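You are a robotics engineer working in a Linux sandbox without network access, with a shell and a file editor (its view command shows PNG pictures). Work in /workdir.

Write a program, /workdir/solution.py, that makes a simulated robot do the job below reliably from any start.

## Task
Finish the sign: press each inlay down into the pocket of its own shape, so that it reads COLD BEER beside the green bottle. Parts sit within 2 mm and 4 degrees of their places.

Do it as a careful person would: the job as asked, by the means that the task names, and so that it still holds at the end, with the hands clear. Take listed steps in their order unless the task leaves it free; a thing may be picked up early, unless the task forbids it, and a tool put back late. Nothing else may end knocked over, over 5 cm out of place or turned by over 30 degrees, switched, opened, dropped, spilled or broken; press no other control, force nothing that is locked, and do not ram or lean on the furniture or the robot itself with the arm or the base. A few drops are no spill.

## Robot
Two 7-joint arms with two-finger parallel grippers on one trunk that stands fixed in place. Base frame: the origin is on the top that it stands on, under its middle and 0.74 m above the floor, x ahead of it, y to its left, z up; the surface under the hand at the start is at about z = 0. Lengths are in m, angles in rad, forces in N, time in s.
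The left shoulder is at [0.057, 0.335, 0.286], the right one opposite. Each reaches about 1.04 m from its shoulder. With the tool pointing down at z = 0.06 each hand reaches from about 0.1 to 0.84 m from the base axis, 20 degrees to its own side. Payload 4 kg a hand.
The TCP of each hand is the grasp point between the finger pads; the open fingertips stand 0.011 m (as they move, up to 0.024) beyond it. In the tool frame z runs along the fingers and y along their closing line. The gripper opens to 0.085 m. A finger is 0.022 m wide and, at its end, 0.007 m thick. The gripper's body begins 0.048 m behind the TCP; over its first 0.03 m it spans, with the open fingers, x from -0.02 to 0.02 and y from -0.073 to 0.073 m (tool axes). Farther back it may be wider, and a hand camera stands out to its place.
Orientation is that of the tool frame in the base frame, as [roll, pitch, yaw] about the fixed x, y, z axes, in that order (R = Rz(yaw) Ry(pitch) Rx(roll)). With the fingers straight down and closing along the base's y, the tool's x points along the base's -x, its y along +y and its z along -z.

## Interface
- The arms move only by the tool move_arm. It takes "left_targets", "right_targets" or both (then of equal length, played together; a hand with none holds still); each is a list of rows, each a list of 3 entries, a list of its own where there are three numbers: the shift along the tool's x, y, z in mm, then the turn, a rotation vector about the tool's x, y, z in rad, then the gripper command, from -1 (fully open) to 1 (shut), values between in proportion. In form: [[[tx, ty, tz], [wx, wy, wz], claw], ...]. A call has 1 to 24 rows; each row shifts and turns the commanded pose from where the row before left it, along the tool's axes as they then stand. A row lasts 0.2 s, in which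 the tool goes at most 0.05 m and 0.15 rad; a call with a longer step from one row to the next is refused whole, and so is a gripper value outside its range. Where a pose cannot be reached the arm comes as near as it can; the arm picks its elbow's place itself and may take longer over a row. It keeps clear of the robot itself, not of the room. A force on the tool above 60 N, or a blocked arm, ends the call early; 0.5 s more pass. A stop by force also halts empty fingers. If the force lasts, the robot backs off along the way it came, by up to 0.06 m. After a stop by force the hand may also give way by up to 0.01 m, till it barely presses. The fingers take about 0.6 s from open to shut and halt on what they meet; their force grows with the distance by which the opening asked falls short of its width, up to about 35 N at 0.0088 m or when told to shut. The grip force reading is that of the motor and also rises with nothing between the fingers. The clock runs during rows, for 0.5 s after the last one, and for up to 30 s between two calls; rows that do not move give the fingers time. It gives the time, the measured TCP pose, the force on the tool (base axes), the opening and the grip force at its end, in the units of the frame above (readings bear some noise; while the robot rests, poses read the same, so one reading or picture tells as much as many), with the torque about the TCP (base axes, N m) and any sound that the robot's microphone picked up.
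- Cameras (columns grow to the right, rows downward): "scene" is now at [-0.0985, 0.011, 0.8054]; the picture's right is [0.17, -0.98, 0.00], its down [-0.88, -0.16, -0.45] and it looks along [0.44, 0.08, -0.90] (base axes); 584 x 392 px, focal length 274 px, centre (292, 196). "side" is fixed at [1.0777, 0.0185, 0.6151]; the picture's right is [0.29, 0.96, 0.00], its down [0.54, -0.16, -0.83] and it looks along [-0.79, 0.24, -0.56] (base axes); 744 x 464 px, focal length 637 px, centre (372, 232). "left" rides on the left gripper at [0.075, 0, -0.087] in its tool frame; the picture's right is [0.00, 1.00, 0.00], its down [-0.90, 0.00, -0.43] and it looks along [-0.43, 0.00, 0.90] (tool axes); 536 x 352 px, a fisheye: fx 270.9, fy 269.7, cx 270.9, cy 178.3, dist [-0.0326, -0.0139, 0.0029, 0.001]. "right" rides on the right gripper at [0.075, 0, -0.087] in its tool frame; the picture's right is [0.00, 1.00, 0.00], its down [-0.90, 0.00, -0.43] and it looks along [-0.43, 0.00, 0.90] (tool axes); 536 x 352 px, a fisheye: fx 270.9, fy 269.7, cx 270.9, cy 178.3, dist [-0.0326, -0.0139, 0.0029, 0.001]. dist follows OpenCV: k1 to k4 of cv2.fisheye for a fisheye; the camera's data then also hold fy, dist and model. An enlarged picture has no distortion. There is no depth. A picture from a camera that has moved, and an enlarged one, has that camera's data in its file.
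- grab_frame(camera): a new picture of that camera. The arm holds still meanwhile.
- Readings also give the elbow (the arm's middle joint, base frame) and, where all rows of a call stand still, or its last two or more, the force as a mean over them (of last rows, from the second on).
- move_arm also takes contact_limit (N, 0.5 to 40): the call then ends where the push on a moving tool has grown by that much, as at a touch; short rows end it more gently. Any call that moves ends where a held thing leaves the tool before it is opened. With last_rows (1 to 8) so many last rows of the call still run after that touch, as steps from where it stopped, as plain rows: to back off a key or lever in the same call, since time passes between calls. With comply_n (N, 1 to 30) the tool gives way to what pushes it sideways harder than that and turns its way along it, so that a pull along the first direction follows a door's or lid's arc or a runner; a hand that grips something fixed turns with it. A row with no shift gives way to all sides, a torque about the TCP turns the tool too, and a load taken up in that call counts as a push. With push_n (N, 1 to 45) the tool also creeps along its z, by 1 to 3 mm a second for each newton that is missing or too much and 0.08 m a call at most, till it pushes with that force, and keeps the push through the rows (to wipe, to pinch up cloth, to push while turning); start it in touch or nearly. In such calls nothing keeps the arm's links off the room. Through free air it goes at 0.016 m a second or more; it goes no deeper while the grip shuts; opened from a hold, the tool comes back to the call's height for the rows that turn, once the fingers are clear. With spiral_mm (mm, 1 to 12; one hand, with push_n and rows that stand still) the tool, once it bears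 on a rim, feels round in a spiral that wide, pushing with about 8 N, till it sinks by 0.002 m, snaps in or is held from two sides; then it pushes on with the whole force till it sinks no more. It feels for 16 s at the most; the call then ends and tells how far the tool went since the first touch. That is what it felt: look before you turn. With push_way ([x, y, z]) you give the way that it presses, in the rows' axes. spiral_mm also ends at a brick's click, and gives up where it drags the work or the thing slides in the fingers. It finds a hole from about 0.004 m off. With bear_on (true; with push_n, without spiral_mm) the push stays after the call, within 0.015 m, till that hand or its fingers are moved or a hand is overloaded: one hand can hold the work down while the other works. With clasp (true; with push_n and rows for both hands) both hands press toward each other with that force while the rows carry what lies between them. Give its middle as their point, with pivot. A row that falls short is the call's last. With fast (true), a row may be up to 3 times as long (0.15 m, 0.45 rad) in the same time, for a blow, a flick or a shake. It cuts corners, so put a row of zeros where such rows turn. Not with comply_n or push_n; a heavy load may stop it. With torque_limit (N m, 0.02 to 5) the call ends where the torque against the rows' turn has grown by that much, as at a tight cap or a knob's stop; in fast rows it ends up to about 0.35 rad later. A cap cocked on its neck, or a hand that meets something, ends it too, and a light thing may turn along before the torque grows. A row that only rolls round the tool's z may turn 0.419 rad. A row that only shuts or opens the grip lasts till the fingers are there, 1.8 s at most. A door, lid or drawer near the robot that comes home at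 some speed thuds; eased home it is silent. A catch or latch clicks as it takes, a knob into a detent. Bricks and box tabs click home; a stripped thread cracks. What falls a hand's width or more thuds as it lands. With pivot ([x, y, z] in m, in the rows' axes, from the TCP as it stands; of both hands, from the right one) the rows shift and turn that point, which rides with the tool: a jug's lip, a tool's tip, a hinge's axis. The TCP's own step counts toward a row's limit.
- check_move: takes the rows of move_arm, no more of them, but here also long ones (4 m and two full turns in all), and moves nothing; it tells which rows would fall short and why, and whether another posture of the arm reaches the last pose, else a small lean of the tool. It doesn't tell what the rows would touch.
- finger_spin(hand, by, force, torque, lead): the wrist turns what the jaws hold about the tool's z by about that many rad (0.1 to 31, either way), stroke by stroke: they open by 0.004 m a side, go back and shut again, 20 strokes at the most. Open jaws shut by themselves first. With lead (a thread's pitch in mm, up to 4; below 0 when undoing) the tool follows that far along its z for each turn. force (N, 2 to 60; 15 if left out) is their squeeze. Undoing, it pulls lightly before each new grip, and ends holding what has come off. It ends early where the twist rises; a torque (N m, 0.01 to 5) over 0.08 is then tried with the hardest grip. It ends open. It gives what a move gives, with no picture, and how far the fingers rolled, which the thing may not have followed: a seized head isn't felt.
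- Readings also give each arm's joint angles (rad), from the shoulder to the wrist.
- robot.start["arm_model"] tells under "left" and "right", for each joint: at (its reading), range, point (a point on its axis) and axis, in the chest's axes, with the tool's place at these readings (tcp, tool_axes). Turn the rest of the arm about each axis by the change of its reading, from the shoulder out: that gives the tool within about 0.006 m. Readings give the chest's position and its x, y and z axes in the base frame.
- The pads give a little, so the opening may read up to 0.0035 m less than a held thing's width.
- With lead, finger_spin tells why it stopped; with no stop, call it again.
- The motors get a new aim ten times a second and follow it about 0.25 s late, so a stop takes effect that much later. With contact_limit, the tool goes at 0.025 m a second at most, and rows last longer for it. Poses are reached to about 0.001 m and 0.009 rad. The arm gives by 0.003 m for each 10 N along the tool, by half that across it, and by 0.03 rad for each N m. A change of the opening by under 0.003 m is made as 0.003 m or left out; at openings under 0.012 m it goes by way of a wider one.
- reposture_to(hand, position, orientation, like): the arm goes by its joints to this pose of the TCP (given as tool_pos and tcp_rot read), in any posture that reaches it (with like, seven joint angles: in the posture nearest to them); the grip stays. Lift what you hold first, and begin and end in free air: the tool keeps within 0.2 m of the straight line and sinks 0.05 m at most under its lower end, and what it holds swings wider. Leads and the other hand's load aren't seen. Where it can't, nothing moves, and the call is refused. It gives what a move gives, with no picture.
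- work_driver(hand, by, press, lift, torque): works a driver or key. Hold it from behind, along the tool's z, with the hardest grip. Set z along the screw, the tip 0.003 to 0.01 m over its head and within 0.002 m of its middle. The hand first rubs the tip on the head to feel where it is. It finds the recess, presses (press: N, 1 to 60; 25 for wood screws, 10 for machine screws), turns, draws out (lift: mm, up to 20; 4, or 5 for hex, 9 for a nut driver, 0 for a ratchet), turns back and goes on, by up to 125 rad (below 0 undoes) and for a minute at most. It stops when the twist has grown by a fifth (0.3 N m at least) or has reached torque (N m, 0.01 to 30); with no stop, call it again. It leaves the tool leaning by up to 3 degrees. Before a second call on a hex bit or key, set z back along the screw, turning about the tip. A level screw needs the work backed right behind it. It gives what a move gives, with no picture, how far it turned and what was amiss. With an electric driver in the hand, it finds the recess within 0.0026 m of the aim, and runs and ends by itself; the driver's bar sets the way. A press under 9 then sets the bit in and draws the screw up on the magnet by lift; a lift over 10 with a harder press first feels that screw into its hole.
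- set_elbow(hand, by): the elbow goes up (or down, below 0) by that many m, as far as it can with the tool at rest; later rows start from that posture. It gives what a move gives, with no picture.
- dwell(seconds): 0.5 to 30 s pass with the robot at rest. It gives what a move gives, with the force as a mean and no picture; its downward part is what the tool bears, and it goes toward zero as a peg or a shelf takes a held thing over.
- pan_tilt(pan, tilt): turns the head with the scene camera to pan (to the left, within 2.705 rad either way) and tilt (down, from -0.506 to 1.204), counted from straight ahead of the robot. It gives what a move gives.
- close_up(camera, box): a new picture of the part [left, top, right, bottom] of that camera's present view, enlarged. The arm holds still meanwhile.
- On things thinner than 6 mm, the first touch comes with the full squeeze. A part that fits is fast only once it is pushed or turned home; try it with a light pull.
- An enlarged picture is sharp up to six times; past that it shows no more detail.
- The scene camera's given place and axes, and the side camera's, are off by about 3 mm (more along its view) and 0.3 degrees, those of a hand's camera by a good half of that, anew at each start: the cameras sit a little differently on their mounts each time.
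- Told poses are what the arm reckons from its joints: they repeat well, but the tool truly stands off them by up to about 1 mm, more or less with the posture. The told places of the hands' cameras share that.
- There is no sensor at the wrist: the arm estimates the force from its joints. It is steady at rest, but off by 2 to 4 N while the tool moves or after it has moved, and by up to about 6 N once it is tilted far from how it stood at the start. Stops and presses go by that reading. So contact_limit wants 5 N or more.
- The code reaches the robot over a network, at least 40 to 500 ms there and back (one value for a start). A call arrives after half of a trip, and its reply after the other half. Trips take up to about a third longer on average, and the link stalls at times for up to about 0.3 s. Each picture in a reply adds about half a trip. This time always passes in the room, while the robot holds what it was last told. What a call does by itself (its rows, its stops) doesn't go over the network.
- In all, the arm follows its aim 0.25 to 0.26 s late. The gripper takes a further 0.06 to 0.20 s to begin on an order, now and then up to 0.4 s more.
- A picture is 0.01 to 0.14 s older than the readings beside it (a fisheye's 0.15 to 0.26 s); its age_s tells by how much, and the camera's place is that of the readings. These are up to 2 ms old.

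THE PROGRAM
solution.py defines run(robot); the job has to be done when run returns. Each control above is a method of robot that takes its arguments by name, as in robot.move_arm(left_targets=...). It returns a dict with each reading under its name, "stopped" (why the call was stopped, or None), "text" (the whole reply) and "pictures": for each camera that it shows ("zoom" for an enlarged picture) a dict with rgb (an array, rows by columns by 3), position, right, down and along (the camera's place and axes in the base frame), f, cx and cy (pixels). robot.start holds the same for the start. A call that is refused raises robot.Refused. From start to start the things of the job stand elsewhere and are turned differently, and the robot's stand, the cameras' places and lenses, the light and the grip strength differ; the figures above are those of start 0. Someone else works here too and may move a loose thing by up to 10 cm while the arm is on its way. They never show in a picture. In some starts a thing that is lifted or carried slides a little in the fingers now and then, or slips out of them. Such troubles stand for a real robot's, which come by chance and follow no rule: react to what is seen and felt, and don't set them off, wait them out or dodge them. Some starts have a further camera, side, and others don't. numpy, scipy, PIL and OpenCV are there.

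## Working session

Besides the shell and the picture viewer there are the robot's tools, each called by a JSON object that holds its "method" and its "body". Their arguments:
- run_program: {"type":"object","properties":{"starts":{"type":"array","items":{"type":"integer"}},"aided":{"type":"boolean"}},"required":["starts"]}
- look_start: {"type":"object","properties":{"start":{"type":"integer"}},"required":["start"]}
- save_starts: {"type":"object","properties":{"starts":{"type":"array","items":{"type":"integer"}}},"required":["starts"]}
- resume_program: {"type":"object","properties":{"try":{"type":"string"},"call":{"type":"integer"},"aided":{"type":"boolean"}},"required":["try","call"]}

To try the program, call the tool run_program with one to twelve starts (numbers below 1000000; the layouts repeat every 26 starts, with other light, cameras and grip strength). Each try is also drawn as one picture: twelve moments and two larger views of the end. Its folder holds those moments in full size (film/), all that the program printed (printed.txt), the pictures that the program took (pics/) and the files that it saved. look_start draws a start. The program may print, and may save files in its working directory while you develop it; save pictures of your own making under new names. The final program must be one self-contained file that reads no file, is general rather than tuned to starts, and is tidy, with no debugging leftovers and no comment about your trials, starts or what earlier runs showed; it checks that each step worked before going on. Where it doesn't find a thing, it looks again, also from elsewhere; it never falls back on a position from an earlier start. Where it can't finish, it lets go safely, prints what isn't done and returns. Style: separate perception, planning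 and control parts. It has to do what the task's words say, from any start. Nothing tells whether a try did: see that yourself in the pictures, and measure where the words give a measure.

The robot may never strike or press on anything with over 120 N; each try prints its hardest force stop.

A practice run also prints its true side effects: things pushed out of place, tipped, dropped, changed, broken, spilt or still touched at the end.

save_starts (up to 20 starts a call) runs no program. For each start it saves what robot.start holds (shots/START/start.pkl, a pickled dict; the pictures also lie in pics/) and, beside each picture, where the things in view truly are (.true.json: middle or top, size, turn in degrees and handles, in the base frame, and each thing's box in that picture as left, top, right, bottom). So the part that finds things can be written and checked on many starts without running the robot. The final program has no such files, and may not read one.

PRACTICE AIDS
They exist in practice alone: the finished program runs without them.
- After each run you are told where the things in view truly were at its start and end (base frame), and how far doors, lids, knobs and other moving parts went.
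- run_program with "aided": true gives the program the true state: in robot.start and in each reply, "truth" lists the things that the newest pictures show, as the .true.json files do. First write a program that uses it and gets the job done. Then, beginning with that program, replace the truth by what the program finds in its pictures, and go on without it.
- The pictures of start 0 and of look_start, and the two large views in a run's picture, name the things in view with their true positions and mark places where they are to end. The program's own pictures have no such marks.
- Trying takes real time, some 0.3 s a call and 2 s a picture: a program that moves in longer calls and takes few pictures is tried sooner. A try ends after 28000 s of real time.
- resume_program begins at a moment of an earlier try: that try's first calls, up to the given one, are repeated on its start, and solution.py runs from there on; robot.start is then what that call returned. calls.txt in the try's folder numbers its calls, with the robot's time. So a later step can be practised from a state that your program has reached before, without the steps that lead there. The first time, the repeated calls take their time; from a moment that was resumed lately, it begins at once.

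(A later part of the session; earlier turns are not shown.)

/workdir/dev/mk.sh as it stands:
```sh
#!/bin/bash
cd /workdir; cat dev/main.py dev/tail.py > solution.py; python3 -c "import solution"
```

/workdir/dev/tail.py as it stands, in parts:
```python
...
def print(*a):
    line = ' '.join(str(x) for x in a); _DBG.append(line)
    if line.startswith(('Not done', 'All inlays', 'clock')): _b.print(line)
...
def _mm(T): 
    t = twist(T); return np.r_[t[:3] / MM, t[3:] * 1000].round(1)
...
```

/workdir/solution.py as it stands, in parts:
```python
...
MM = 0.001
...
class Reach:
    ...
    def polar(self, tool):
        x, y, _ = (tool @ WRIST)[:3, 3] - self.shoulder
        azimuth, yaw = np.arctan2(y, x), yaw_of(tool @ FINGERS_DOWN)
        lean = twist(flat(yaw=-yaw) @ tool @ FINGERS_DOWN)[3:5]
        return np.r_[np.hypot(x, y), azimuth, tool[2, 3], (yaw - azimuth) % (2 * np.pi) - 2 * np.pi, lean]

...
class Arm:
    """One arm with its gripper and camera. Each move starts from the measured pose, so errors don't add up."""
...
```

{"method": "run_program", "body": {"starts": [13,14,15,16,17,18,19,20,21,22,23,24]}}

```text
start 13: the program ran to its end; ended at 424 s after 212 calls; force stops 0; side effects: none; picture: runs/021_start13/film.png
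truly, at the start (base frame, m): letter-c inlay middle [0.414, 0.272, 0.009], turned 24.0 degrees; letter-o inlay middle [0.122, -0.033, 0.009], turned 102.0 degrees; letter-l inlay middle [0.488, 0.246, 0.009], turned 31.0 degrees; letter-d inlay middle [0.332, -0.119, 0.009], turned -162.0 degrees; letter-b inlay middle [0.298, 0.338, 0.009], turned 66.0 degrees; letter-e inlay middle [0.408, 0.047, 0.009], turned -89.0 degrees; letter-e inlay middle [0.454, 0.156, 0.009], turned -161.0 degrees; letter-r inlay middle [0.48, -0.109, 0.009], turned 51.0 degrees; bottle-shaped inlay middle [0.155, 0.132, 0.009], turned 16.0 degrees; sign board middle [0.285, 0.13, 0.009], turned 90.0 degrees
truly, at the end (base frame, m): letter-c inlay middle [0.249, 0.027, 0.021], turned 90.0 degrees; letter-o inlay middle [0.25, 0.078, 0.021], turned 90.0 degrees; letter-l inlay middle [0.249, 0.13, 0.021], turned 90.0 degrees; letter-d inlay middle [0.25, 0.182, 0.021], turned 90.0 degrees; letter-b inlay middle [0.322, 0.027, 0.021], turned 90.0 degrees; letter-e inlay middle [0.322, 0.079, 0.021], turned 90.0 degrees; letter-e inlay middle [0.322, 0.131, 0.021], turned 90.0 degrees; letter-r inlay middle [0.322, 0.183, 0.021], turned 90.0 degrees; bottle-shaped inlay middle [0.286, 0.236, 0.021], turned 90.0 degrees; handle hoop middle [0.185, -0.448, 0.041], turned 0.0 degrees
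the B is not where it was seen
All inlays are in their pockets.

start 14: the program ran to its end; ended at 416 s after 221 calls; force stops 0; side effects: none; picture: runs/021_start14/film.png
truly, at the start (base frame, m): letter-c inlay middle [0.509, 0.219, 0.009], turned 167.0 degrees; letter-o inlay middle [0.184, -0.113, 0.009], turned -64.0 degrees; letter-l inlay middle [0.501, 0.311, 0.009], turned -42.0 degrees; letter-d inlay middle [0.342, -0.143, 0.009], turned 24.0 degrees; letter-b inlay middle [0.4, 0.331, 0.009], turned 33.0 degrees; letter-e inlay middle [0.457, -0.029, 0.009], turned 61.0 degrees; letter-e inlay middle [0.448, 0.054, 0.009], turned -151.0 degrees; letter-r inlay middle [0.378, -0.067, 0.009], turned 20.0 degrees; bottle-shaped inlay middle [0.249, 0.34, 0.009], turned -131.0 degrees; sign board middle [0.285, 0.13, 0.009], turned 90.0 degrees
truly, at the end (base frame, m): letter-c inlay middle [0.249, 0.025, 0.021], turned 90.0 degrees; letter-o inlay middle [0.249, 0.077, 0.021], turned -91.0 degrees; letter-l inlay middle [0.249, 0.129, 0.021], turned 90.0 degrees; letter-d inlay middle [0.249, 0.181, 0.021], turned 90.0 degrees; letter-b inlay middle [0.321, 0.026, 0.021], turned 90.0 degrees; letter-e inlay middle [0.321, 0.077, 0.021], turned 90.0 degrees; letter-e inlay middle [0.321, 0.13, 0.021], turned 90.0 degrees; letter-r inlay middle [0.321, 0.181, 0.021], turned 90.0 degrees; bottle-shaped inlay middle [0.285, 0.235, 0.021], turned 90.0 degrees; handle hoop middle [0.185, -0.448, 0.041], turned 0.0 degrees
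the bottle is not where it was seen
the right arm did not arrive (stopped in row 3 (right hand): the held thing left the tool; the commanded pose is now the measured one)
All inlays are in their pockets.

start 15: the program ran to its end; ended at 349 s after 196 calls; force stops 0; side effects: none; picture: runs/021_start15/film.png
truly, at the start (base frame, m): letter-c inlay middle [0.468, 0.225, 0.009], turned -46.0 degrees; letter-o inlay middle [0.212, -0.116, 0.009], turned 3.0 degrees; letter-l inlay middle [0.467, 0.345, 0.009], turned -2.0 degrees; letter-d inlay middle [0.429, -0.127, 0.009], turned -72.0 degrees; letter-b inlay middle [0.368, 0.345, 0.009], turned -159.0 degrees; letter-e inlay middle [0.43, 0.008, 0.009], turned 24.0 degrees; letter-e inlay middle [0.446, 0.079, 0.009], turned 89.0 degrees; letter-r inlay middle [0.31, -0.199, 0.009], turned 123.0 degrees; bottle-shaped inlay middle [0.164, 0.163, 0.009], turned -177.0 degrees; sign board middle [0.285, 0.13, 0.009], turned 90.0 degrees
truly, at the end (base frame, m): letter-c inlay middle [0.249, 0.026, 0.021], turned 90.0 degrees; letter-o inlay middle [0.249, 0.078, 0.021], turned -90.0 degrees; letter-l inlay middle [0.249, 0.13, 0.021], turned 90.0 degrees; letter-d inlay middle [0.249, 0.182, 0.021], turned 90.0 degrees; letter-b inlay middle [0.321, 0.025, 0.021], turned 90.0 degrees; letter-e inlay middle [0.321, 0.13, 0.021], turned 90.0 degrees; letter-e inlay middle [0.321, 0.078, 0.021], turned 90.0 degrees; letter-r inlay middle [0.321, 0.182, 0.021], turned 90.0 degrees; bottle-shaped inlay middle [0.285, 0.236, 0.021], turned 90.0 degrees; handle hoop middle [0.185, -0.448, 0.041], turned 0.0 degrees
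All inlays are in their pockets.

start 16: the program ran to its end; ended at 356 s after 218 calls; force stops 0; side effects: none; picture: runs/021_start16/film.png
truly, at the start (base frame, m): letter-c inlay middle [0.467, 0.312, 0.009], turned 96.0 degrees; letter-o inlay middle [0.154, -0.103, 0.009], turned -54.0 degrees; letter-l inlay middle [0.479, 0.213, 0.009], turned -168.0 degrees; letter-d inlay middle [0.452, -0.127, 0.009], turned -146.0 degrees; letter-b inlay middle [0.381, 0.349, 0.009], turned 161.0 degrees; letter-e inlay middle [0.422, -0.039, 0.009], turned -164.0 degrees; letter-e inlay middle [0.431, 0.033, 0.009], turned 60.0 degrees; letter-r inlay middle [0.366, -0.135, 0.009], turned -125.0 degrees; bottle-shaped inlay middle [0.205, 0.342, 0.009], turned -55.0 degrees; sign board middle [0.285, 0.13, 0.009], turned 90.0 degrees
truly, at the end (base frame, m): letter-c inlay middle [0.25, 0.026, 0.021], turned 90.0 degrees; letter-o inlay middle [0.25, 0.077, 0.021], turned -90.0 degrees; letter-l inlay middle [0.25, 0.129, 0.021], turned 90.0 degrees; letter-d inlay middle [0.25, 0.181, 0.021], turned 91.0 degrees; letter-b inlay middle [0.322, 0.026, 0.021], turned 90.0 degrees; letter-e inlay middle [0.322, 0.13, 0.021], turned 90.0 degrees; letter-e inlay middle [0.322, 0.078, 0.021], turned 90.0 degrees; letter-r inlay middle [0.321, 0.181, 0.021], turned 90.0 degrees; bottle-shaped inlay middle [0.285, 0.236, 0.021], turned 90.0 degrees; handle hoop middle [0.185, -0.448, 0.041], turned 0.0 degrees
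the E is not where it was seen
All inlays are in their pockets.

start 17: the program ran to its end; ended at 340 s after 200 calls; force stops 0; side effects: none; picture: runs/021_start17/film.png
truly, at the start (base frame, m): letter-c inlay middle [0.488, 0.153, 0.009], turned 93.0 degrees; letter-o inlay middle [0.383, -0.106, 0.009], turned 93.0 degrees; letter-l inlay middle [0.432, 0.277, 0.009], turned 57.0 degrees; letter-d inlay middle [0.384, -0.204, 0.009], turned 34.0 degrees; letter-b inlay middle [0.308, 0.332, 0.009], turned -177.0 degrees; letter-e inlay middle [0.45, 0.053, 0.009], turned 119.0 degrees; letter-e inlay middle [0.413, 0.192, 0.009], turned 117.0 degrees; letter-r inlay middle [0.448, -0.039, 0.009], turned -42.0 degrees; bottle-shaped inlay middle [0.113, 0.224, 0.009], turned 85.0 degrees; sign board middle [0.285, 0.13, 0.009], turned 90.0 degrees
truly, at the end (base frame, m): letter-c inlay middle [0.249, 0.026, 0.021], turned 90.0 degrees; letter-o inlay middle [0.249, 0.078, 0.021], turned 92.0 degrees; letter-l inlay middle [0.249, 0.13, 0.021], turned 90.0 degrees; letter-d inlay middle [0.249, 0.182, 0.021], turned 90.0 degrees; letter-b inlay middle [0.321, 0.026, 0.021], turned 90.0 degrees; letter-e inlay middle [0.321, 0.13, 0.021], turned 90.0 degrees; letter-e inlay middle [0.321, 0.078, 0.021], turned 90.0 degrees; letter-r inlay middle [0.321, 0.182, 0.021], turned 90.0 degrees; bottle-shaped inlay middle [0.285, 0.237, 0.021], turned 90.0 degrees; handle hoop middle [0.185, -0.448, 0.041], turned 0.0 degrees
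All inlays are in their pockets.

start 18: the program ran to its end; ended at 318 s after 205 calls; force stops 0; side effects: none; picture: runs/021_start18/film.png
truly, at the start (base frame, m): letter-c inlay middle [0.484, 0.288, 0.009], turned -30.0 degrees; letter-o inlay middle [0.289, -0.15, 0.009], turned -42.0 degrees; letter-l inlay middle [0.401, 0.362, 0.009], turned -67.0 degrees; letter-d inlay middle [0.501, -0.11, 0.009], turned 5.0 degrees; letter-b inlay middle [0.288, 0.357, 0.009], turned -169.0 degrees; letter-e inlay middle [0.411, 0.075, 0.009], turned -166.0 degrees; letter-e inlay middle [0.465, 0.205, 0.009], turned 149.0 degrees; letter-r inlay middle [0.428, -0.025, 0.009], turned 150.0 degrees; bottle-shaped inlay middle [0.152, 0.189, 0.009], turned 165.0 degrees; sign board middle [0.285, 0.13, 0.009], turned 90.0 degrees
truly, at the end (base frame, m): letter-c inlay middle [0.249, 0.026, 0.021], turned 90.0 degrees; letter-o inlay middle [0.249, 0.077, 0.021], turned -90.0 degrees; letter-l inlay middle [0.249, 0.129, 0.021], turned 90.0 degrees; letter-d inlay middle [0.248, 0.181, 0.021], turned 90.0 degrees; letter-b inlay middle [0.321, 0.025, 0.021], turned 90.0 degrees; letter-e inlay middle [0.321, 0.129, 0.021], turned 90.0 degrees; letter-e inlay middle [0.321, 0.078, 0.021], turned 90.0 degrees; letter-r inlay middle [0.321, 0.181, 0.021], turned 90.0 degrees; bottle-shaped inlay middle [0.285, 0.236, 0.021], turned 90.0 degrees; handle hoop middle [0.185, -0.448, 0.041], turned 0.0 degrees
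All inlays are in their pockets.

start 19: the program ran to its end; ended at 381 s after 206 calls; force stops 0; side effects: none; picture: runs/021_start19/film.png
truly, at the start (base frame, m): letter-c inlay middle [0.447, 0.209, 0.009], turned -9.0 degrees; letter-o inlay middle [0.237, -0.077, 0.009], turned 130.0 degrees; letter-l inlay middle [0.438, 0.31, 0.009], turned 144.0 degrees; letter-d inlay middle [0.402, -0.139, 0.009], turned 9.0 degrees; letter-b inlay middle [0.287, 0.344, 0.009], turned 157.0 degrees; letter-e inlay middle [0.409, 0.06, 0.009], turned -178.0 degrees; letter-e inlay middle [0.437, 0.134, 0.009], turned 116.0 degrees; letter-r inlay middle [0.42, -0.031, 0.009], turned 53.0 degrees; bottle-shaped inlay middle [0.13, 0.216, 0.009], turned -150.0 degrees; sign board middle [0.285, 0.13, 0.009], turned 90.0 degrees
truly, at the end (base frame, m): letter-c inlay middle [0.249, 0.026, 0.021], turned 90.0 degrees; letter-o inlay middle [0.249, 0.077, 0.021], turned 90.0 degrees; letter-l inlay middle [0.248, 0.13, 0.021], turned 90.0 degrees; letter-d inlay middle [0.248, 0.182, 0.021], turned 90.0 degrees; letter-b inlay middle [0.32, 0.025, 0.021], turned 90.0 degrees; letter-e inlay middle [0.32, 0.129, 0.021], turned 90.0 degrees; letter-e inlay middle [0.321, 0.077, 0.021], turned 90.0 degrees; letter-r inlay middle [0.321, 0.181, 0.021], turned 90.0 degrees; bottle-shaped inlay middle [0.285, 0.236, 0.021], turned 90.0 degrees; handle hoop middle [0.185, -0.448, 0.041], turned 0.0 degrees
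All inlays are in their pockets.

start 20: the program ran to its end; ended at 328 s after 206 calls; force stops 0; side effects: none; picture: runs/021_start20/film.png
truly, at the start (base frame, m): letter-c inlay middle [0.412, 0.218, 0.009], turned 13.0 degrees; letter-o inlay middle [0.216, -0.082, 0.009], turned 160.0 degrees; letter-l inlay middle [0.495, 0.268, 0.009], turned -65.0 degrees; letter-d inlay middle [0.416, 0.022, 0.009], turned -151.0 degrees; letter-b inlay middle [0.351, 0.33, 0.009], turned 93.0 degrees; letter-e inlay middle [0.416, 0.117, 0.009], turned 138.0 degrees; letter-e inlay middle [0.497, 0.141, 0.009], turned 46.0 degrees; letter-r inlay middle [0.365, -0.071, 0.009], turned 54.0 degrees; bottle-shaped inlay middle [0.234, 0.327, 0.009], turned 92.0 degrees; sign board middle [0.285, 0.13, 0.009], turned 90.0 degrees
truly, at the end (base frame, m): letter-c inlay middle [0.249, 0.026, 0.021], turned 90.0 degrees; letter-o inlay middle [0.249, 0.077, 0.021], turned 90.0 degrees; letter-l inlay middle [0.249, 0.129, 0.021], turned 90.0 degrees; letter-d inlay middle [0.249, 0.182, 0.021], turned 90.0 degrees; letter-b inlay middle [0.32, 0.026, 0.021], turned 90.0 degrees; letter-e inlay middle [0.321, 0.077, 0.021], turned 90.0 degrees; letter-e inlay middle [0.321, 0.129, 0.021], turned 90.0 degrees; letter-r inlay middle [0.321, 0.181, 0.021], turned 90.0 degrees; bottle-shaped inlay middle [0.285, 0.236, 0.021], turned 90.0 degrees; handle hoop middle [0.185, -0.448, 0.041], turned 0.0 degrees
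All inlays are in their pockets.

start 21: the program ran to its end; ended at 326 s after 203 calls; force stops 0; side effects: none; picture: runs/021_start21/film.png
truly, at the start (base frame, m): letter-c inlay middle [0.516, 0.154, 0.009], turned 61.0 degrees; letter-o inlay middle [0.215, -0.196, 0.009], turned -171.0 degrees; letter-l inlay middle [0.506, 0.289, 0.009], turned 0.0 degrees; letter-d inlay middle [0.416, 0.067, 0.009], turned -97.0 degrees; letter-b inlay middle [0.413, 0.219, 0.009], turned 142.0 degrees; letter-e inlay middle [0.475, 0.002, 0.009], turned 10.0 degrees; letter-e inlay middle [0.439, 0.129, 0.009], turned 103.0 degrees; letter-r inlay middle [0.269, -0.1, 0.009], turned 178.0 degrees; bottle-shaped inlay middle [0.279, 0.329, 0.009], turned -85.0 degrees; sign board middle [0.285, 0.13, 0.009], turned 90.0 degrees
truly, at the end (base frame, m): letter-c inlay middle [0.249, 0.026, 0.021], turned 90.0 degrees; letter-o inlay middle [0.249, 0.078, 0.021], turned -90.0 degrees; letter-l inlay middle [0.249, 0.13, 0.021], turned 89.0 degrees; letter-d inlay middle [0.25, 0.182, 0.021], turned 90.0 degrees; letter-b inlay middle [0.321, 0.026, 0.021], turned 90.0 degrees; letter-e inlay middle [0.321, 0.13, 0.021], turned 90.0 degrees; letter-e inlay middle [0.322, 0.078, 0.021], turned 90.0 degrees; letter-r inlay middle [0.322, 0.182, 0.021], turned 90.0 degrees; bottle-shaped inlay middle [0.285, 0.236, 0.021], turned 90.0 degrees; handle hoop middle [0.185, -0.448, 0.041], turned 0.0 degrees
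All inlays are in their pockets.

start 22: the program ran to its end; ended at 388 s after 226 calls; force stops 0; side effects: none; picture: runs/021_start22/film.png
truly, at the start (base frame, m): letter-c inlay middle [0.35, 0.172, 0.009], turned -178.0 degrees; letter-o inlay middle [0.095, -0.028, 0.009], turned -34.0 degrees; letter-l inlay middle [0.421, 0.345, 0.009], turned 146.0 degrees; letter-d inlay middle [0.412, -0.07, 0.009], turned -11.0 degrees; letter-b inlay middle [0.306, 0.324, 0.009], turned -27.0 degrees; letter-e inlay middle [0.397, 0.067, 0.009], turned -65.0 degrees; letter-e inlay middle [0.425, 0.179, 0.009], turned -101.0 degrees; letter-r inlay middle [0.307, -0.08, 0.009], turned -133.0 degrees; bottle-shaped inlay middle [0.06, 0.21, 0.009], turned 80.0 degrees; sign board middle [0.235, 0.13, 0.009], turned 90.0 degrees
truly, at the end (base frame, m): letter-c inlay middle [0.199, 0.026, 0.021], turned 90.0 degrees; letter-o inlay middle [0.199, 0.078, 0.021], turned -90.0 degrees; letter-l inlay middle [0.199, 0.13, 0.021], turned 90.0 degrees; letter-d inlay middle [0.199, 0.182, 0.021], turned 90.0 degrees; letter-b inlay middle [0.271, 0.027, 0.021], turned 90.0 degrees; letter-e inlay middle [0.271, 0.13, 0.021], turned 90.0 degrees; letter-e inlay middle [0.271, 0.079, 0.021], turned 90.0 degrees; letter-r inlay middle [0.271, 0.182, 0.021], turned 90.0 degrees; bottle-shaped inlay middle [0.235, 0.237, 0.021], turned 90.0 degrees; handle hoop middle [0.135, -0.448, 0.041], turned 0.0 degrees
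the right arm did not arrive (it fell short)
All inlays are in their pockets.

start 23: the program ran to its end; ended at 409 s after 220 calls; force stops 0; side effects: none; picture: runs/021_start23/film.png
truly, at the start (base frame, m): letter-c inlay middle [0.5, 0.21, 0.009], turned 103.0 degrees; letter-o inlay middle [0.16, -0.166, 0.009], turned -92.0 degrees; letter-l inlay middle [0.46, 0.3, 0.009], turned -49.0 degrees; letter-d inlay middle [0.402, -0.171, 0.009], turned -66.0 degrees; letter-b inlay middle [0.353, 0.323, 0.009], turned -152.0 degrees; letter-e inlay middle [0.44, 0.04, 0.009], turned 52.0 degrees; letter-e inlay middle [0.431, 0.139, 0.009], turned -179.0 degrees; letter-r inlay middle [0.155, -0.027, 0.009], turned -180.0 degrees; bottle-shaped inlay middle [0.214, 0.318, 0.009], turned 91.0 degrees; sign board middle [0.285, 0.13, 0.009], turned 90.0 degrees
truly, at the end (base frame, m): letter-c inlay middle [0.249, 0.025, 0.021], turned 90.0 degrees; letter-o inlay middle [0.249, 0.078, 0.021], turned -90.0 degrees; letter-l inlay middle [0.249, 0.13, 0.021], turned 90.0 degrees; letter-d inlay middle [0.249, 0.182, 0.021], turned 90.0 degrees; letter-b inlay middle [0.32, 0.025, 0.021], turned 90.0 degrees; letter-e inlay middle [0.321, 0.077, 0.021], turned 90.0 degrees; letter-e inlay middle [0.321, 0.129, 0.021], turned 90.0 degrees; letter-r inlay middle [0.321, 0.182, 0.021], turned 89.0 degrees; bottle-shaped inlay middle [0.285, 0.236, 0.021], turned 90.0 degrees; handle hoop middle [0.185, -0.448, 0.041], turned 0.0 degrees
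the O is not in the fingers
the right arm did not arrive (stopped in row 3 (right hand): the held thing left the tool; the commanded pose is now the measured one)
All inlays are in their pockets.

start 24: the program ran to its end; ended at 384 s after 243 calls; force stops 0; side effects: none; picture: runs/021_start24/film.png
truly, at the start (base frame, m): letter-c inlay middle [0.488, 0.22, 0.009], turned -78.0 degrees; letter-o inlay middle [0.217, -0.164, 0.009], turned -127.0 degrees; letter-l inlay middle [0.411, 0.346, 0.009], turned -2.0 degrees; letter-d inlay middle [0.455, -0.169, 0.009], turned 43.0 degrees; letter-b inlay middle [0.347, 0.335, 0.009], turned -158.0 degrees; letter-e inlay middle [0.412, 0.022, 0.009], turned -125.0 degrees; letter-e inlay middle [0.479, 0.116, 0.009], turned 108.0 degrees; letter-r inlay middle [0.427, -0.079, 0.009], turned 45.0 degrees; bottle-shaped inlay middle [0.219, 0.316, 0.009], turned -91.0 degrees; sign board middle [0.285, 0.13, 0.009], turned 90.0 degrees
truly, at the end (base frame, m): letter-c inlay middle [0.248, 0.026, 0.021], turned 90.0 degrees; letter-o inlay middle [0.249, 0.078, 0.021], turned -90.0 degrees; letter-l inlay middle [0.249, 0.13, 0.021], turned 90.0 degrees; letter-d inlay middle [0.249, 0.182, 0.021], turned 90.0 degrees; letter-b inlay middle [0.321, 0.025, 0.021], turned 90.0 degrees; letter-e inlay middle [0.32, 0.077, 0.021], turned 90.0 degrees; letter-e inlay middle [0.321, 0.129, 0.021], turned 90.0 degrees; letter-r inlay middle [0.321, 0.181, 0.021], turned 90.0 degrees; bottle-shaped inlay middle [0.285, 0.236, 0.021], turned 90.0 degrees; handle hoop middle [0.185, -0.448, 0.041], turned 0.0 degrees
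the right arm did not arrive (stopped in row 6 (right hand): the held thing left the tool; the commanded pose is now the measured one)
the right arm did not arrive (stopped in row 4 (right hand): the held thing left the tool; the commanded pose is now the measured one)
All inlays are in their pockets.
```

View /workdir/runs/021_start22/film.png

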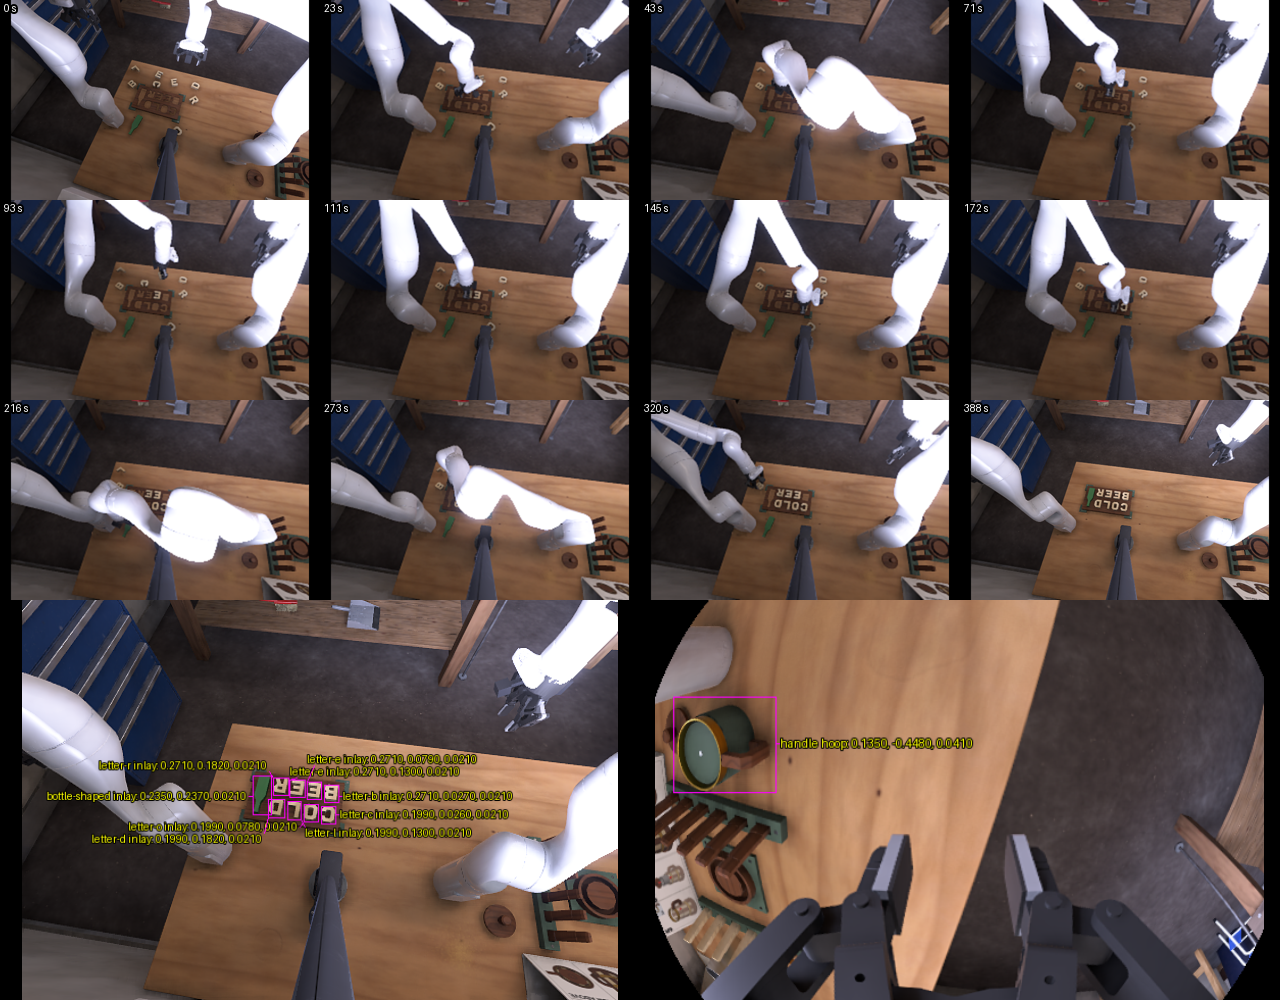

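```bash
cd /workdir; cp solution.py dev/final_v1.py; awk '{printf "%s:%s ", $1, ($4=="move_arm"?"m":$4=="check_move"?"K":$4=="close_up"?"c":$4)} END {print ""}' runs/021_start22/calls.txt | sed 's/[0-9]*://g' | tr -d ' '
```

```text
mmpan_tiltgrab_framemmcmmcmmcmmcmcKKKmcmmmmmmcmcmmmmmcKmcmmmmmcmcmmmmmmmmmcKmcmmmmmcmcmmmmmmmmmcKmcmmmmmcmcmmmmmmmmmcmmKKKmcmmmmmcmcmmmmmcKmcmmmmmmmmmmmmcKmcmmmmmcmcmmmmmmmmmcmKmcmmmmmcmcmmmmmmmmmcKmcmmmmmcmcmmmmmmmcmmKKKmmcmmmmmcmcmmmmmmmcmc
```

{"method": "run_program", "body": {"starts": [25,48,74,100,126,152,178,204]}}

```text
start 25: the program ran to its end; ended at 474 s after 234 calls; force stops 0; side effects: none; picture: runs/022_start25/film.png
truly, at the start (base frame, m): letter-c inlay middle [0.462, 0.19, 0.009], turned 74.0 degrees; letter-o inlay middle [0.106, 0.12, 0.009], turned 18.0 degrees; letter-l inlay middle [0.422, 0.366, 0.009], turned 146.0 degrees; letter-d inlay middle [0.453, -0.106, 0.009], turned 51.0 degrees; letter-b inlay middle [0.445, 0.267, 0.009], turned -8.0 degrees; letter-e inlay middle [0.475, 0.045, 0.009], turned 116.0 degrees; letter-e inlay middle [0.45, 0.119, 0.009], turned 170.0 degrees; letter-r inlay middle [0.331, -0.087, 0.009], turned -75.0 degrees; bottle-shaped inlay middle [0.262, 0.307, 0.009], turned -93.0 degrees; sign board middle [0.285, 0.13, 0.009], turned 90.0 degrees
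truly, at the end (base frame, m): letter-c inlay middle [0.25, 0.026, 0.021], turned 90.0 degrees; letter-o inlay middle [0.25, 0.077, 0.021], turned 89.0 degrees; letter-l inlay middle [0.25, 0.13, 0.021], turned 90.0 degrees; letter-d inlay middle [0.25, 0.182, 0.021], turned 90.0 degrees; letter-b inlay middle [0.322, 0.026, 0.021], turned 90.0 degrees; letter-e inlay middle [0.322, 0.129, 0.021], turned 90.0 degrees; letter-e inlay middle [0.322, 0.077, 0.021], turned 90.0 degrees; letter-r inlay middle [0.322, 0.181, 0.021], turned 90.0 degrees; bottle-shaped inlay middle [0.286, 0.236, 0.021], turned 90.0 degrees; handle hoop middle [0.185, -0.448, 0.041], turned 0.0 degrees
the left arm did not arrive (stopped in row 4 (left hand): the held thing left the tool; the commanded pose is now the measured one)
the right arm did not arrive (stopped in row 24 (right hand): the held thing left the tool; the commanded pose is now the measured one)
All inlays are in their pockets.

start 48: the program ran to its end; ended at 397 s after 219 calls; force stops 0; side effects: none; picture: runs/022_start48/film.png
truly, at the start (base frame, m): letter-c inlay middle [0.35, 0.172, 0.009], turned -178.0 degrees; letter-o inlay middle [0.095, -0.028, 0.009], turned -34.0 degrees; letter-l inlay middle [0.421, 0.345, 0.009], turned 146.0 degrees; letter-d inlay middle [0.412, -0.07, 0.009], turned -11.0 degrees; letter-b inlay middle [0.306, 0.324, 0.009], turned -27.0 degrees; letter-e inlay middle [0.397, 0.067, 0.009], turned -65.0 degrees; letter-e inlay middle [0.425, 0.179, 0.009], turned -101.0 degrees; letter-r inlay middle [0.307, -0.08, 0.009], turned -133.0 degrees; bottle-shaped inlay middle [0.06, 0.21, 0.009], turned 80.0 degrees; sign board middle [0.235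, 0.13, 0.009], turned 90.0 degrees
truly, at the end (base frame, m): letter-c inlay middle [0.199, 0.026, 0.021], turned 90.0 degrees; letter-o inlay middle [0.2, 0.078, 0.021], turned -90.0 degrees; letter-l inlay middle [0.199, 0.129, 0.021], turned 90.0 degrees; letter-d inlay middle [0.199, 0.182, 0.021], turned 90.0 degrees; letter-b inlay middle [0.272, 0.026, 0.021], turned 90.0 degrees; letter-e inlay middle [0.272, 0.13, 0.021], turned 90.0 degrees; letter-e inlay middle [0.271, 0.078, 0.021], turned 90.0 degrees; letter-r inlay middle [0.272, 0.181, 0.021], turned 90.0 degrees; bottle-shaped inlay middle [0.236, 0.236, 0.021], turned 90.0 degrees; handle hoop middle [0.135, -0.448, 0.041], turned 0.0 degrees
the right arm did not arrive (it fell short)
All inlays are in their pockets.

start 74: the program ran to its end; ended at 524 s after 272 calls; force stops 0; side effects: none; picture: runs/022_start74/film.png
truly, at the start (base frame, m): letter-c inlay middle [0.35, 0.172, 0.009], turned -178.0 degrees; letter-o inlay middle [0.095, -0.028, 0.009], turned -34.0 degrees; letter-l inlay middle [0.421, 0.345, 0.009], turned 146.0 degrees; letter-d inlay middle [0.412, -0.07, 0.009], turned -11.0 degrees; letter-b inlay middle [0.306, 0.324, 0.009], turned -27.0 degrees; letter-e inlay middle [0.397, 0.067, 0.009], turned -65.0 degrees; letter-e inlay middle [0.425, 0.179, 0.009], turned -101.0 degrees; letter-r inlay middle [0.307, -0.08, 0.009], turned -133.0 degrees; bottle-shaped inlay middle [0.06, 0.21, 0.009], turned 80.0 degrees; sign board middle [0.235, 0.13, 0.009], turned 90.0 degrees
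truly, at the end (base frame, m): letter-c inlay middle [0.199, 0.027, 0.021], turned 90.0 degrees; letter-o inlay middle [0.199, 0.079, 0.021], turned -91.0 degrees; letter-l inlay middle [0.199, 0.131, 0.021], turned 90.0 degrees; letter-d inlay middle [0.199, 0.182, 0.021], turned 90.0 degrees; letter-b inlay middle [0.271, 0.027, 0.021], turned 90.0 degrees; letter-e inlay middle [0.271, 0.131, 0.021], turned 90.0 degrees; letter-e inlay middle [0.271, 0.078, 0.021], turned 90.0 degrees; letter-r inlay middle [0.271, 0.182, 0.021], turned 90.0 degrees; bottle-shaped inlay middle [0.235, 0.237, 0.021], turned 90.0 degrees; handle hoop middle [0.135, -0.448, 0.041], turned 0.0 degrees
the left arm did not arrive (stopped in row 7 (left hand): the held thing left the tool; the commanded pose is now the measured one)
the left arm did not arrive (stopped in row 3 (left hand): the held thing left the tool; the commanded pose is now the measured one)
the right arm did not arrive (it fell short)
the left arm did not arrive (stopped in row 10 (left hand): the held thing left the tool; the commanded pose is now the measured one)
All inlays are in their pockets.

start 100: the program ran to its end; ended at 396 s after 234 calls; force stops 0; side effects: none; picture: runs/022_start100/film.png
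truly, at the start (base frame, m): letter-c inlay middle [0.35, 0.172, 0.009], turned -178.0 degrees; letter-o inlay middle [0.095, -0.028, 0.009], turned -34.0 degrees; letter-l inlay middle [0.421, 0.345, 0.009], turned 146.0 degrees; letter-d inlay middle [0.412, -0.07, 0.009], turned -11.0 degrees; letter-b inlay middle [0.306, 0.324, 0.009], turned -27.0 degrees; letter-e inlay middle [0.397, 0.067, 0.009], turned -65.0 degrees; letter-e inlay middle [0.425, 0.179, 0.009], turned -101.0 degrees; letter-r inlay middle [0.307, -0.08, 0.009], turned -133.0 degrees; bottle-shaped inlay middle [0.06, 0.21, 0.009], turned 80.0 degrees; sign board middle [0.235, 0.13, 0.009], turned 90.0 degrees
truly, at the end (base frame, m): letter-c inlay middle [0.198, 0.027, 0.021], turned 90.0 degrees; letter-o inlay middle [0.198, 0.078, 0.021], turned -90.0 degrees; letter-l inlay middle [0.198, 0.131, 0.021], turned 90.0 degrees; letter-d inlay middle [0.199, 0.182, 0.021], turned 90.0 degrees; letter-b inlay middle [0.27, 0.026, 0.021], turned 90.0 degrees; letter-e inlay middle [0.27, 0.13, 0.021], turned 90.0 degrees; letter-e inlay middle [0.271, 0.079, 0.021], turned 90.0 degrees; letter-r inlay middle [0.271, 0.182, 0.021], turned 90.0 degrees; bottle-shaped inlay middle [0.234, 0.237, 0.021], turned 90.0 degrees; handle hoop middle [0.135, -0.448, 0.041], turned 0.0 degrees
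the right arm did not arrive (it fell short)
All inlays are in their pockets.

start 126: the program ran to its end; ended at 467 s after 264 calls; force stops 0; side effects: none; picture: runs/022_start126/film.png
truly, at the start (base frame, m): letter-c inlay middle [0.35, 0.172, 0.009], turned -178.0 degrees; letter-o inlay middle [0.095, -0.028, 0.009], turned -34.0 degrees; letter-l inlay middle [0.421, 0.345, 0.009], turned 146.0 degrees; letter-d inlay middle [0.412, -0.07, 0.009], turned -11.0 degrees; letter-b inlay middle [0.306, 0.324, 0.009], turned -27.0 degrees; letter-e inlay middle [0.397, 0.067, 0.009], turned -65.0 degrees; letter-e inlay middle [0.425, 0.179, 0.009], turned -101.0 degrees; letter-r inlay middle [0.307, -0.08, 0.009], turned -133.0 degrees; bottle-shaped inlay middle [0.06, 0.21, 0.009], turned 80.0 degrees; sign board middle [0.235, 0.13, 0.009], turned 90.0 degrees
truly, at the end (base frame, m): letter-c inlay middle [0.2, 0.026, 0.021], turned 90.0 degrees; letter-o inlay middle [0.199, 0.078, 0.021], turned -90.0 degrees; letter-l inlay middle [0.2, 0.13, 0.021], turned 90.0 degrees; letter-d inlay middle [0.2, 0.183, 0.021], turned 90.0 degrees; letter-b inlay middle [0.272, 0.027, 0.021], turned 90.0 degrees; letter-e inlay middle [0.271, 0.079, 0.021], turned 90.0 degrees; letter-e inlay middle [0.271, 0.13, 0.021], turned 90.0 degrees; letter-r inlay middle [0.272, 0.183, 0.021], turned 90.0 degrees; bottle-shaped inlay middle [0.236, 0.237, 0.021], turned 90.0 degrees; handle hoop middle [0.135, -0.448, 0.041], turned 0.0 degrees
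the E is not in the fingers
the right arm did not arrive (it fell short)
the right arm did not arrive (it fell short)
All inlays are in their pockets.

start 152: the program ran to its end; ended at 494 s after 253 calls; force stops 0; side effects: none; picture: runs/022_start152/film.png
truly, at the start (base frame, m): letter-c inlay middle [0.35, 0.172, 0.009], turned -178.0 degrees; letter-o inlay middle [0.095, -0.028, 0.009], turned -34.0 degrees; letter-l inlay middle [0.421, 0.345, 0.009], turned 146.0 degrees; letter-d inlay middle [0.412, -0.07, 0.009], turned -11.0 degrees; letter-b inlay middle [0.306, 0.324, 0.009], turned -27.0 degrees; letter-e inlay middle [0.397, 0.067, 0.009], turned -65.0 degrees; letter-e inlay middle [0.425, 0.179, 0.009], turned -101.0 degrees; letter-r inlay middle [0.307, -0.08, 0.009], turned -133.0 degrees; bottle-shaped inlay middle [0.06, 0.21, 0.009], turned 80.0 degrees; sign board middle [0.235, 0.13, 0.009], turned 90.0 degrees
truly, at the end (base frame, m): letter-c inlay middle [0.199, 0.025, 0.021], turned 90.0 degrees; letter-o inlay middle [0.2, 0.077, 0.021], turned -90.0 degrees; letter-l inlay middle [0.2, 0.129, 0.021], turned 90.0 degrees; letter-d inlay middle [0.2, 0.181, 0.021], turned 90.0 degrees; letter-b inlay middle [0.272, 0.026, 0.021], turned 90.0 degrees; letter-e inlay middle [0.272, 0.13, 0.021], turned 90.0 degrees; letter-e inlay middle [0.272, 0.077, 0.021], turned 90.0 degrees; letter-r inlay middle [0.272, 0.181, 0.021], turned 90.0 degrees; bottle-shaped inlay middle [0.236, 0.235, 0.021], turned 90.0 degrees; handle hoop middle [0.135, -0.448, 0.041], turned 0.0 degrees
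the right arm did not arrive (it fell short)
the right arm did not arrive (it fell short)
All inlays are in their pockets.

start 178: the program ran to its end; ended at 455 s after 242 calls; force stops 0; side effects: none; picture: runs/022_start178/film.png
truly, at the start (base frame, m): letter-c inlay middle [0.35, 0.172, 0.009], turned -178.0 degrees; letter-o inlay middle [0.095, -0.028, 0.009], turned -34.0 degrees; letter-l inlay middle [0.421, 0.345, 0.009], turned 146.0 degrees; letter-d inlay middle [0.412, -0.07, 0.009], turned -11.0 degrees; letter-b inlay middle [0.306, 0.324, 0.009], turned -27.0 degrees; letter-e inlay middle [0.397, 0.067, 0.009], turned -65.0 degrees; letter-e inlay middle [0.425, 0.179, 0.009], turned -101.0 degrees; letter-r inlay middle [0.307, -0.08, 0.009], turned -133.0 degrees; bottle-shaped inlay middle [0.06, 0.21, 0.009], turned 80.0 degrees; sign board middle [0.235, 0.13, 0.009], turned 90.0 degrees
truly, at the end (base frame, m): letter-c inlay middle [0.199, 0.026, 0.021], turned 90.0 degrees; letter-o inlay middle [0.199, 0.078, 0.021], turned -90.0 degrees; letter-l inlay middle [0.199, 0.13, 0.021], turned 90.0 degrees; letter-d inlay middle [0.199, 0.182, 0.021], turned 90.0 degrees; letter-b inlay middle [0.271, 0.026, 0.021], turned 90.0 degrees; letter-e inlay middle [0.271, 0.129, 0.021], turned 90.0 degrees; letter-e inlay middle [0.271, 0.078, 0.021], turned 89.0 degrees; letter-r inlay middle [0.271, 0.182, 0.021], turned 90.0 degrees; bottle-shaped inlay middle [0.235, 0.236, 0.021], turned 90.0 degrees; handle hoop middle [0.135, -0.448, 0.041], turned 0.0 degrees
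the right arm did not arrive (it fell short)
All inlays are in their pockets.

start 204: the program ran to its end; ended at 390 s after 221 calls; force stops 0; side effects: none; picture: runs/022_start204/film.png
truly, at the start (base frame, m): letter-c inlay middle [0.35, 0.172, 0.009], turned -178.0 degrees; letter-o inlay middle [0.095, -0.028, 0.009], turned -34.0 degrees; letter-l inlay middle [0.421, 0.345, 0.009], turned 146.0 degrees; letter-d inlay middle [0.412, -0.07, 0.009], turned -11.0 degrees; letter-b inlay middle [0.306, 0.324, 0.009], turned -27.0 degrees; letter-e inlay middle [0.397, 0.067, 0.009], turned -65.0 degrees; letter-e inlay middle [0.425, 0.179, 0.009], turned -101.0 degrees; letter-r inlay middle [0.307, -0.08, 0.009], turned -133.0 degrees; bottle-shaped inlay middle [0.06, 0.21, 0.009], turned 80.0 degrees; sign board middle [0.235, 0.13, 0.009], turned 90.0 degrees
truly, at the end (base frame, m): letter-c inlay middle [0.199, 0.026, 0.021], turned 90.0 degrees; letter-o inlay middle [0.199, 0.078, 0.021], turned -90.0 degrees; letter-l inlay middle [0.199, 0.129, 0.021], turned 90.0 degrees; letter-d inlay middle [0.199, 0.182, 0.021], turned 90.0 degrees; letter-b inlay middle [0.271, 0.026, 0.021], turned 90.0 degrees; letter-e inlay middle [0.271, 0.078, 0.021], turned 91.0 degrees; letter-e inlay middle [0.27, 0.13, 0.021], turned 90.0 degrees; letter-r inlay middle [0.271, 0.182, 0.021], turned 90.0 degrees; bottle-shaped inlay middle [0.235, 0.236, 0.021], turned 90.0 degrees; handle hoop middle [0.135, -0.448, 0.041], turned 0.0 degrees
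the C is not in the fingers
the O is not where it was seen
All inlays are in their pockets.
```

```bash
cd /workdir; dev/mk.sh; cat >> solution.py <<'E'
_move = Arm.move
def _mv(self, *poses, **k):
    start = self.pose
    try: _move(self, *poses, **k)
    except Setback:
        import traceback
        print('   SHORT in', [f.name for f in traceback.extract_stack()[-5:-1]], 'from', (start[:3, 3] / MM).round(), 'to', (poses[-1][:3, 3] / MM).round(), 'off', _mm(inv(poses[-1]) @ self.pose), 'polar', self.reach.polar(start), self.reach.polar(poses[-1]), self.reply[self.hand + '_joint angles'], self.reply[self.hand + '_elbow'])
        raise
Arm.move = _mv
E
```

```text
(no output)
```

{"method": "run_program", "body": {"starts": [152]}}

```text
start 152: the program ran to its end; ended at 422 s after 222 calls; force stops 0; side effects: none; picture: runs/023_start152/film.png
truly, at the start (base frame, m): letter-c inlay middle [0.35, 0.172, 0.009], turned -178.0 degrees; letter-o inlay middle [0.095, -0.028, 0.009], turned -34.0 degrees; letter-l inlay middle [0.421, 0.345, 0.009], turned 146.0 degrees; letter-d inlay middle [0.412, -0.07, 0.009], turned -11.0 degrees; letter-b inlay middle [0.306, 0.324, 0.009], turned -27.0 degrees; letter-e inlay middle [0.397, 0.067, 0.009], turned -65.0 degrees; letter-e inlay middle [0.425, 0.179, 0.009], turned -101.0 degrees; letter-r inlay middle [0.307, -0.08, 0.009], turned -133.0 degrees; bottle-shaped inlay middle [0.06, 0.21, 0.009], turned 80.0 degrees; sign board middle [0.235, 0.13, 0.009], turned 90.0 degrees
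truly, at the end (base frame, m): letter-c inlay middle [0.199, 0.026, 0.021], turned 90.0 degrees; letter-o inlay middle [0.2, 0.078, 0.021], turned -90.0 degrees; letter-l inlay middle [0.2, 0.13, 0.021], turned 90.0 degrees; letter-d inlay middle [0.199, 0.182, 0.021], turned 90.0 degrees; letter-b inlay middle [0.272, 0.026, 0.021], turned 90.0 degrees; letter-e inlay middle [0.272, 0.13, 0.021], turned 90.0 degrees; letter-e inlay middle [0.271, 0.078, 0.021], turned 90.0 degrees; letter-r inlay middle [0.272, 0.181, 0.021], turned 90.0 degrees; bottle-shaped inlay middle [0.235, 0.236, 0.021], turned 90.0 degrees; handle hoop middle [0.135, -0.448, 0.041], turned 0.0 degrees
All inlays are in their pockets.
clock 422.0 cpu 72
```

```bash
cd /workdir; cp dev/final_v1.py solution.py; grep -v -E "^   (fit|pocket|lined|press|no route|found)" runs/023_start152/debug.txt | cut -c1-420
```

```text
mount [ 0.   0.6 -0.7 -0.1  1.2  0.6] board [ 234.   131.    18.     0.     0.  1567.3] [array([ 0. , -0. , -0.1,  0.4, -1.4,  0.1]), array([-0. ,  0. ,  0.1, -1.7, -0.8, -0.1])]
mount [ 0.1  0.8 -0.8 -0.3  0.5  0.2] board [ 235.2  130.2   18.     0.     0.  1572.3] [array([ 0. ,  0. , -0.1,  0.3,  0.1, -0.5]), array([-0. , -0. ,  0.1, -0.3, -0.2,  0.5])]
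   check: right hand would fall short: row 7, 8, 9, 10, 11 (row 7: the arm would meet the robot's body; short by 0.008 m and 0.017 rad; another posture of the arm reaches the last pose)
   check: right hand would fall short: row 7, 8, 9, 10, 11 (row 7: the arm would meet the robot's body; short by 0.007 m and 0.035 rad; another posture of the arm reaches the last pose)
PLAN t=65 left ('E', 0, 0) cost 0.0 at [426. 179.  18.] tilt 0.00 room 11.5
PLAN t=112 left ('E', 0, 3.141592653589793) cost 0.0 at [398.  68.  18.] tilt 0.00 room 11.5
PLAN t=147 left ('C', 0, 0) cost 0.0 at [351. 172.  18.] tilt 0.00 room 11.5
PLAN t=176 left ('O', 0, 0) cost 0.0 at [ 95. -28.  18.] tilt 0.00 room 11.5
   check: right hand would fall short: row 7, 8, 9, 10, 11 (row 7: the arm would meet the robot's body; short by 0.008 m and 0.017 rad; another posture of the arm reaches the last pose)
   check: right hand would fall short: row 7, 8, 9, 10, 11 (row 7: the arm would meet the robot's body; short by 0.007 m and 0.035 rad; another posture of the arm reaches the last pose)
PLAN t=210 right ('D', 0, 3.141592653589793) cost 0.0 at [413. -70.  18.] tilt 0.00 room 11.5
PLAN t=246 right ('bottle', 0, 0) cost 0.0 at [ 60. 209.  19.] tilt 0.00 room 11.5
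PLAN t=279 right ('R', 0, 0) cost 0.0 at [308. -80.  18.] tilt 0.00 room 11.5
PLAN t=319 left ('L', 0, 0) cost 1.2 at [422. 346.  18.] tilt 0.00 room 11.5
PLAN t=352 left ('B', 0, 3.141592653589793) cost 1.2 at [306. 324.  18.] tilt 0.00 room 5.5
the B is not in the fingers
PLAN t=368 right ('B', 0, 3.141592653589793) cost 1.2 at [225. 362.  18.] tilt 0.00 room 11.5
   !! 412.1 ['the right tool went since the first touch: [0.0003, 0.0002, -0.0054]', 'stopped in row 4 (right hand): it sank and bears again, or is held from two sides; the commanded pose is now the measured one']
All inlays are in their pockets.
clock 422.0 cpu 72
```

```bash
cd /workdir; for s in 48 178; do awk '{c=($4=="move_arm"?"m":$4=="check_move"?"K":$4=="close_up"?"c":"."); if (c=="K" && p!="K") printf "\n%s(%ss) ", $1,$2; printf "%s", c; p=c} END {print ""}' runs/022_start$s/calls.txt; done; cat > solution.py <<'E'
def run(robot):
    print(robot.start['text'])
E
```

```text
mm..mmcmmcmmcmmcmc
19(72.9s) Kmcmmmmmmcmcmmmmmmmmmc
41(108.7s) Kmcmmmmmcmcmmmmmc
58(136.6s) Kmcmmmmmcmcmmmmmmc
76(162.8s) Kmcmmmmmcmcmmmmmmcmm
96(194.4s) KKKmcmmmmmcmcmmmmmmc
116(224.2s) Kmcmmmmmmmmmmmmc
132(258.1s) Kmmcmmmmmcmcmmmmmmmmmc
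154(293.7s) Kmcmmmmmcmcmmmmmmmmmc
175(323.5s) Kmcmmmmmcmcmmmmmcmm
194(355.5s) KKKmmcmmmmmcmcmmmmmmmmmcmc
mm..mmcmmcmmcmmcmc
19(71.3s) KKKmcmmmmmmcmcmmmmmmmmmc
43(106.8s) Kmcmmmmmcmcmmmmmmmmmc
64(139.7s) Kmcmmmmmcmcmmmmmmmmmc
85(171.0s) Kmcmmmmmcmcmmmmmmmmmcmm
108(207.1s) KKKmcmmmmmcmcmmmmmmmmmc
131(243.3s) Kmcmmmmmmmmmmmmc
147(278.1s) Kmmcmmmmmcmcmmmmmmmmmc
169(314.0s) Kmcmmmmmcmcmmmmmmmmmc
190(344.1s) Kmcmmmmmcmcmmmmmmmmmcmm
213(381.3s) KKKmmcmmmmmcmcmmmmmmmmcmc
238(432.8s) Kmmcm
```

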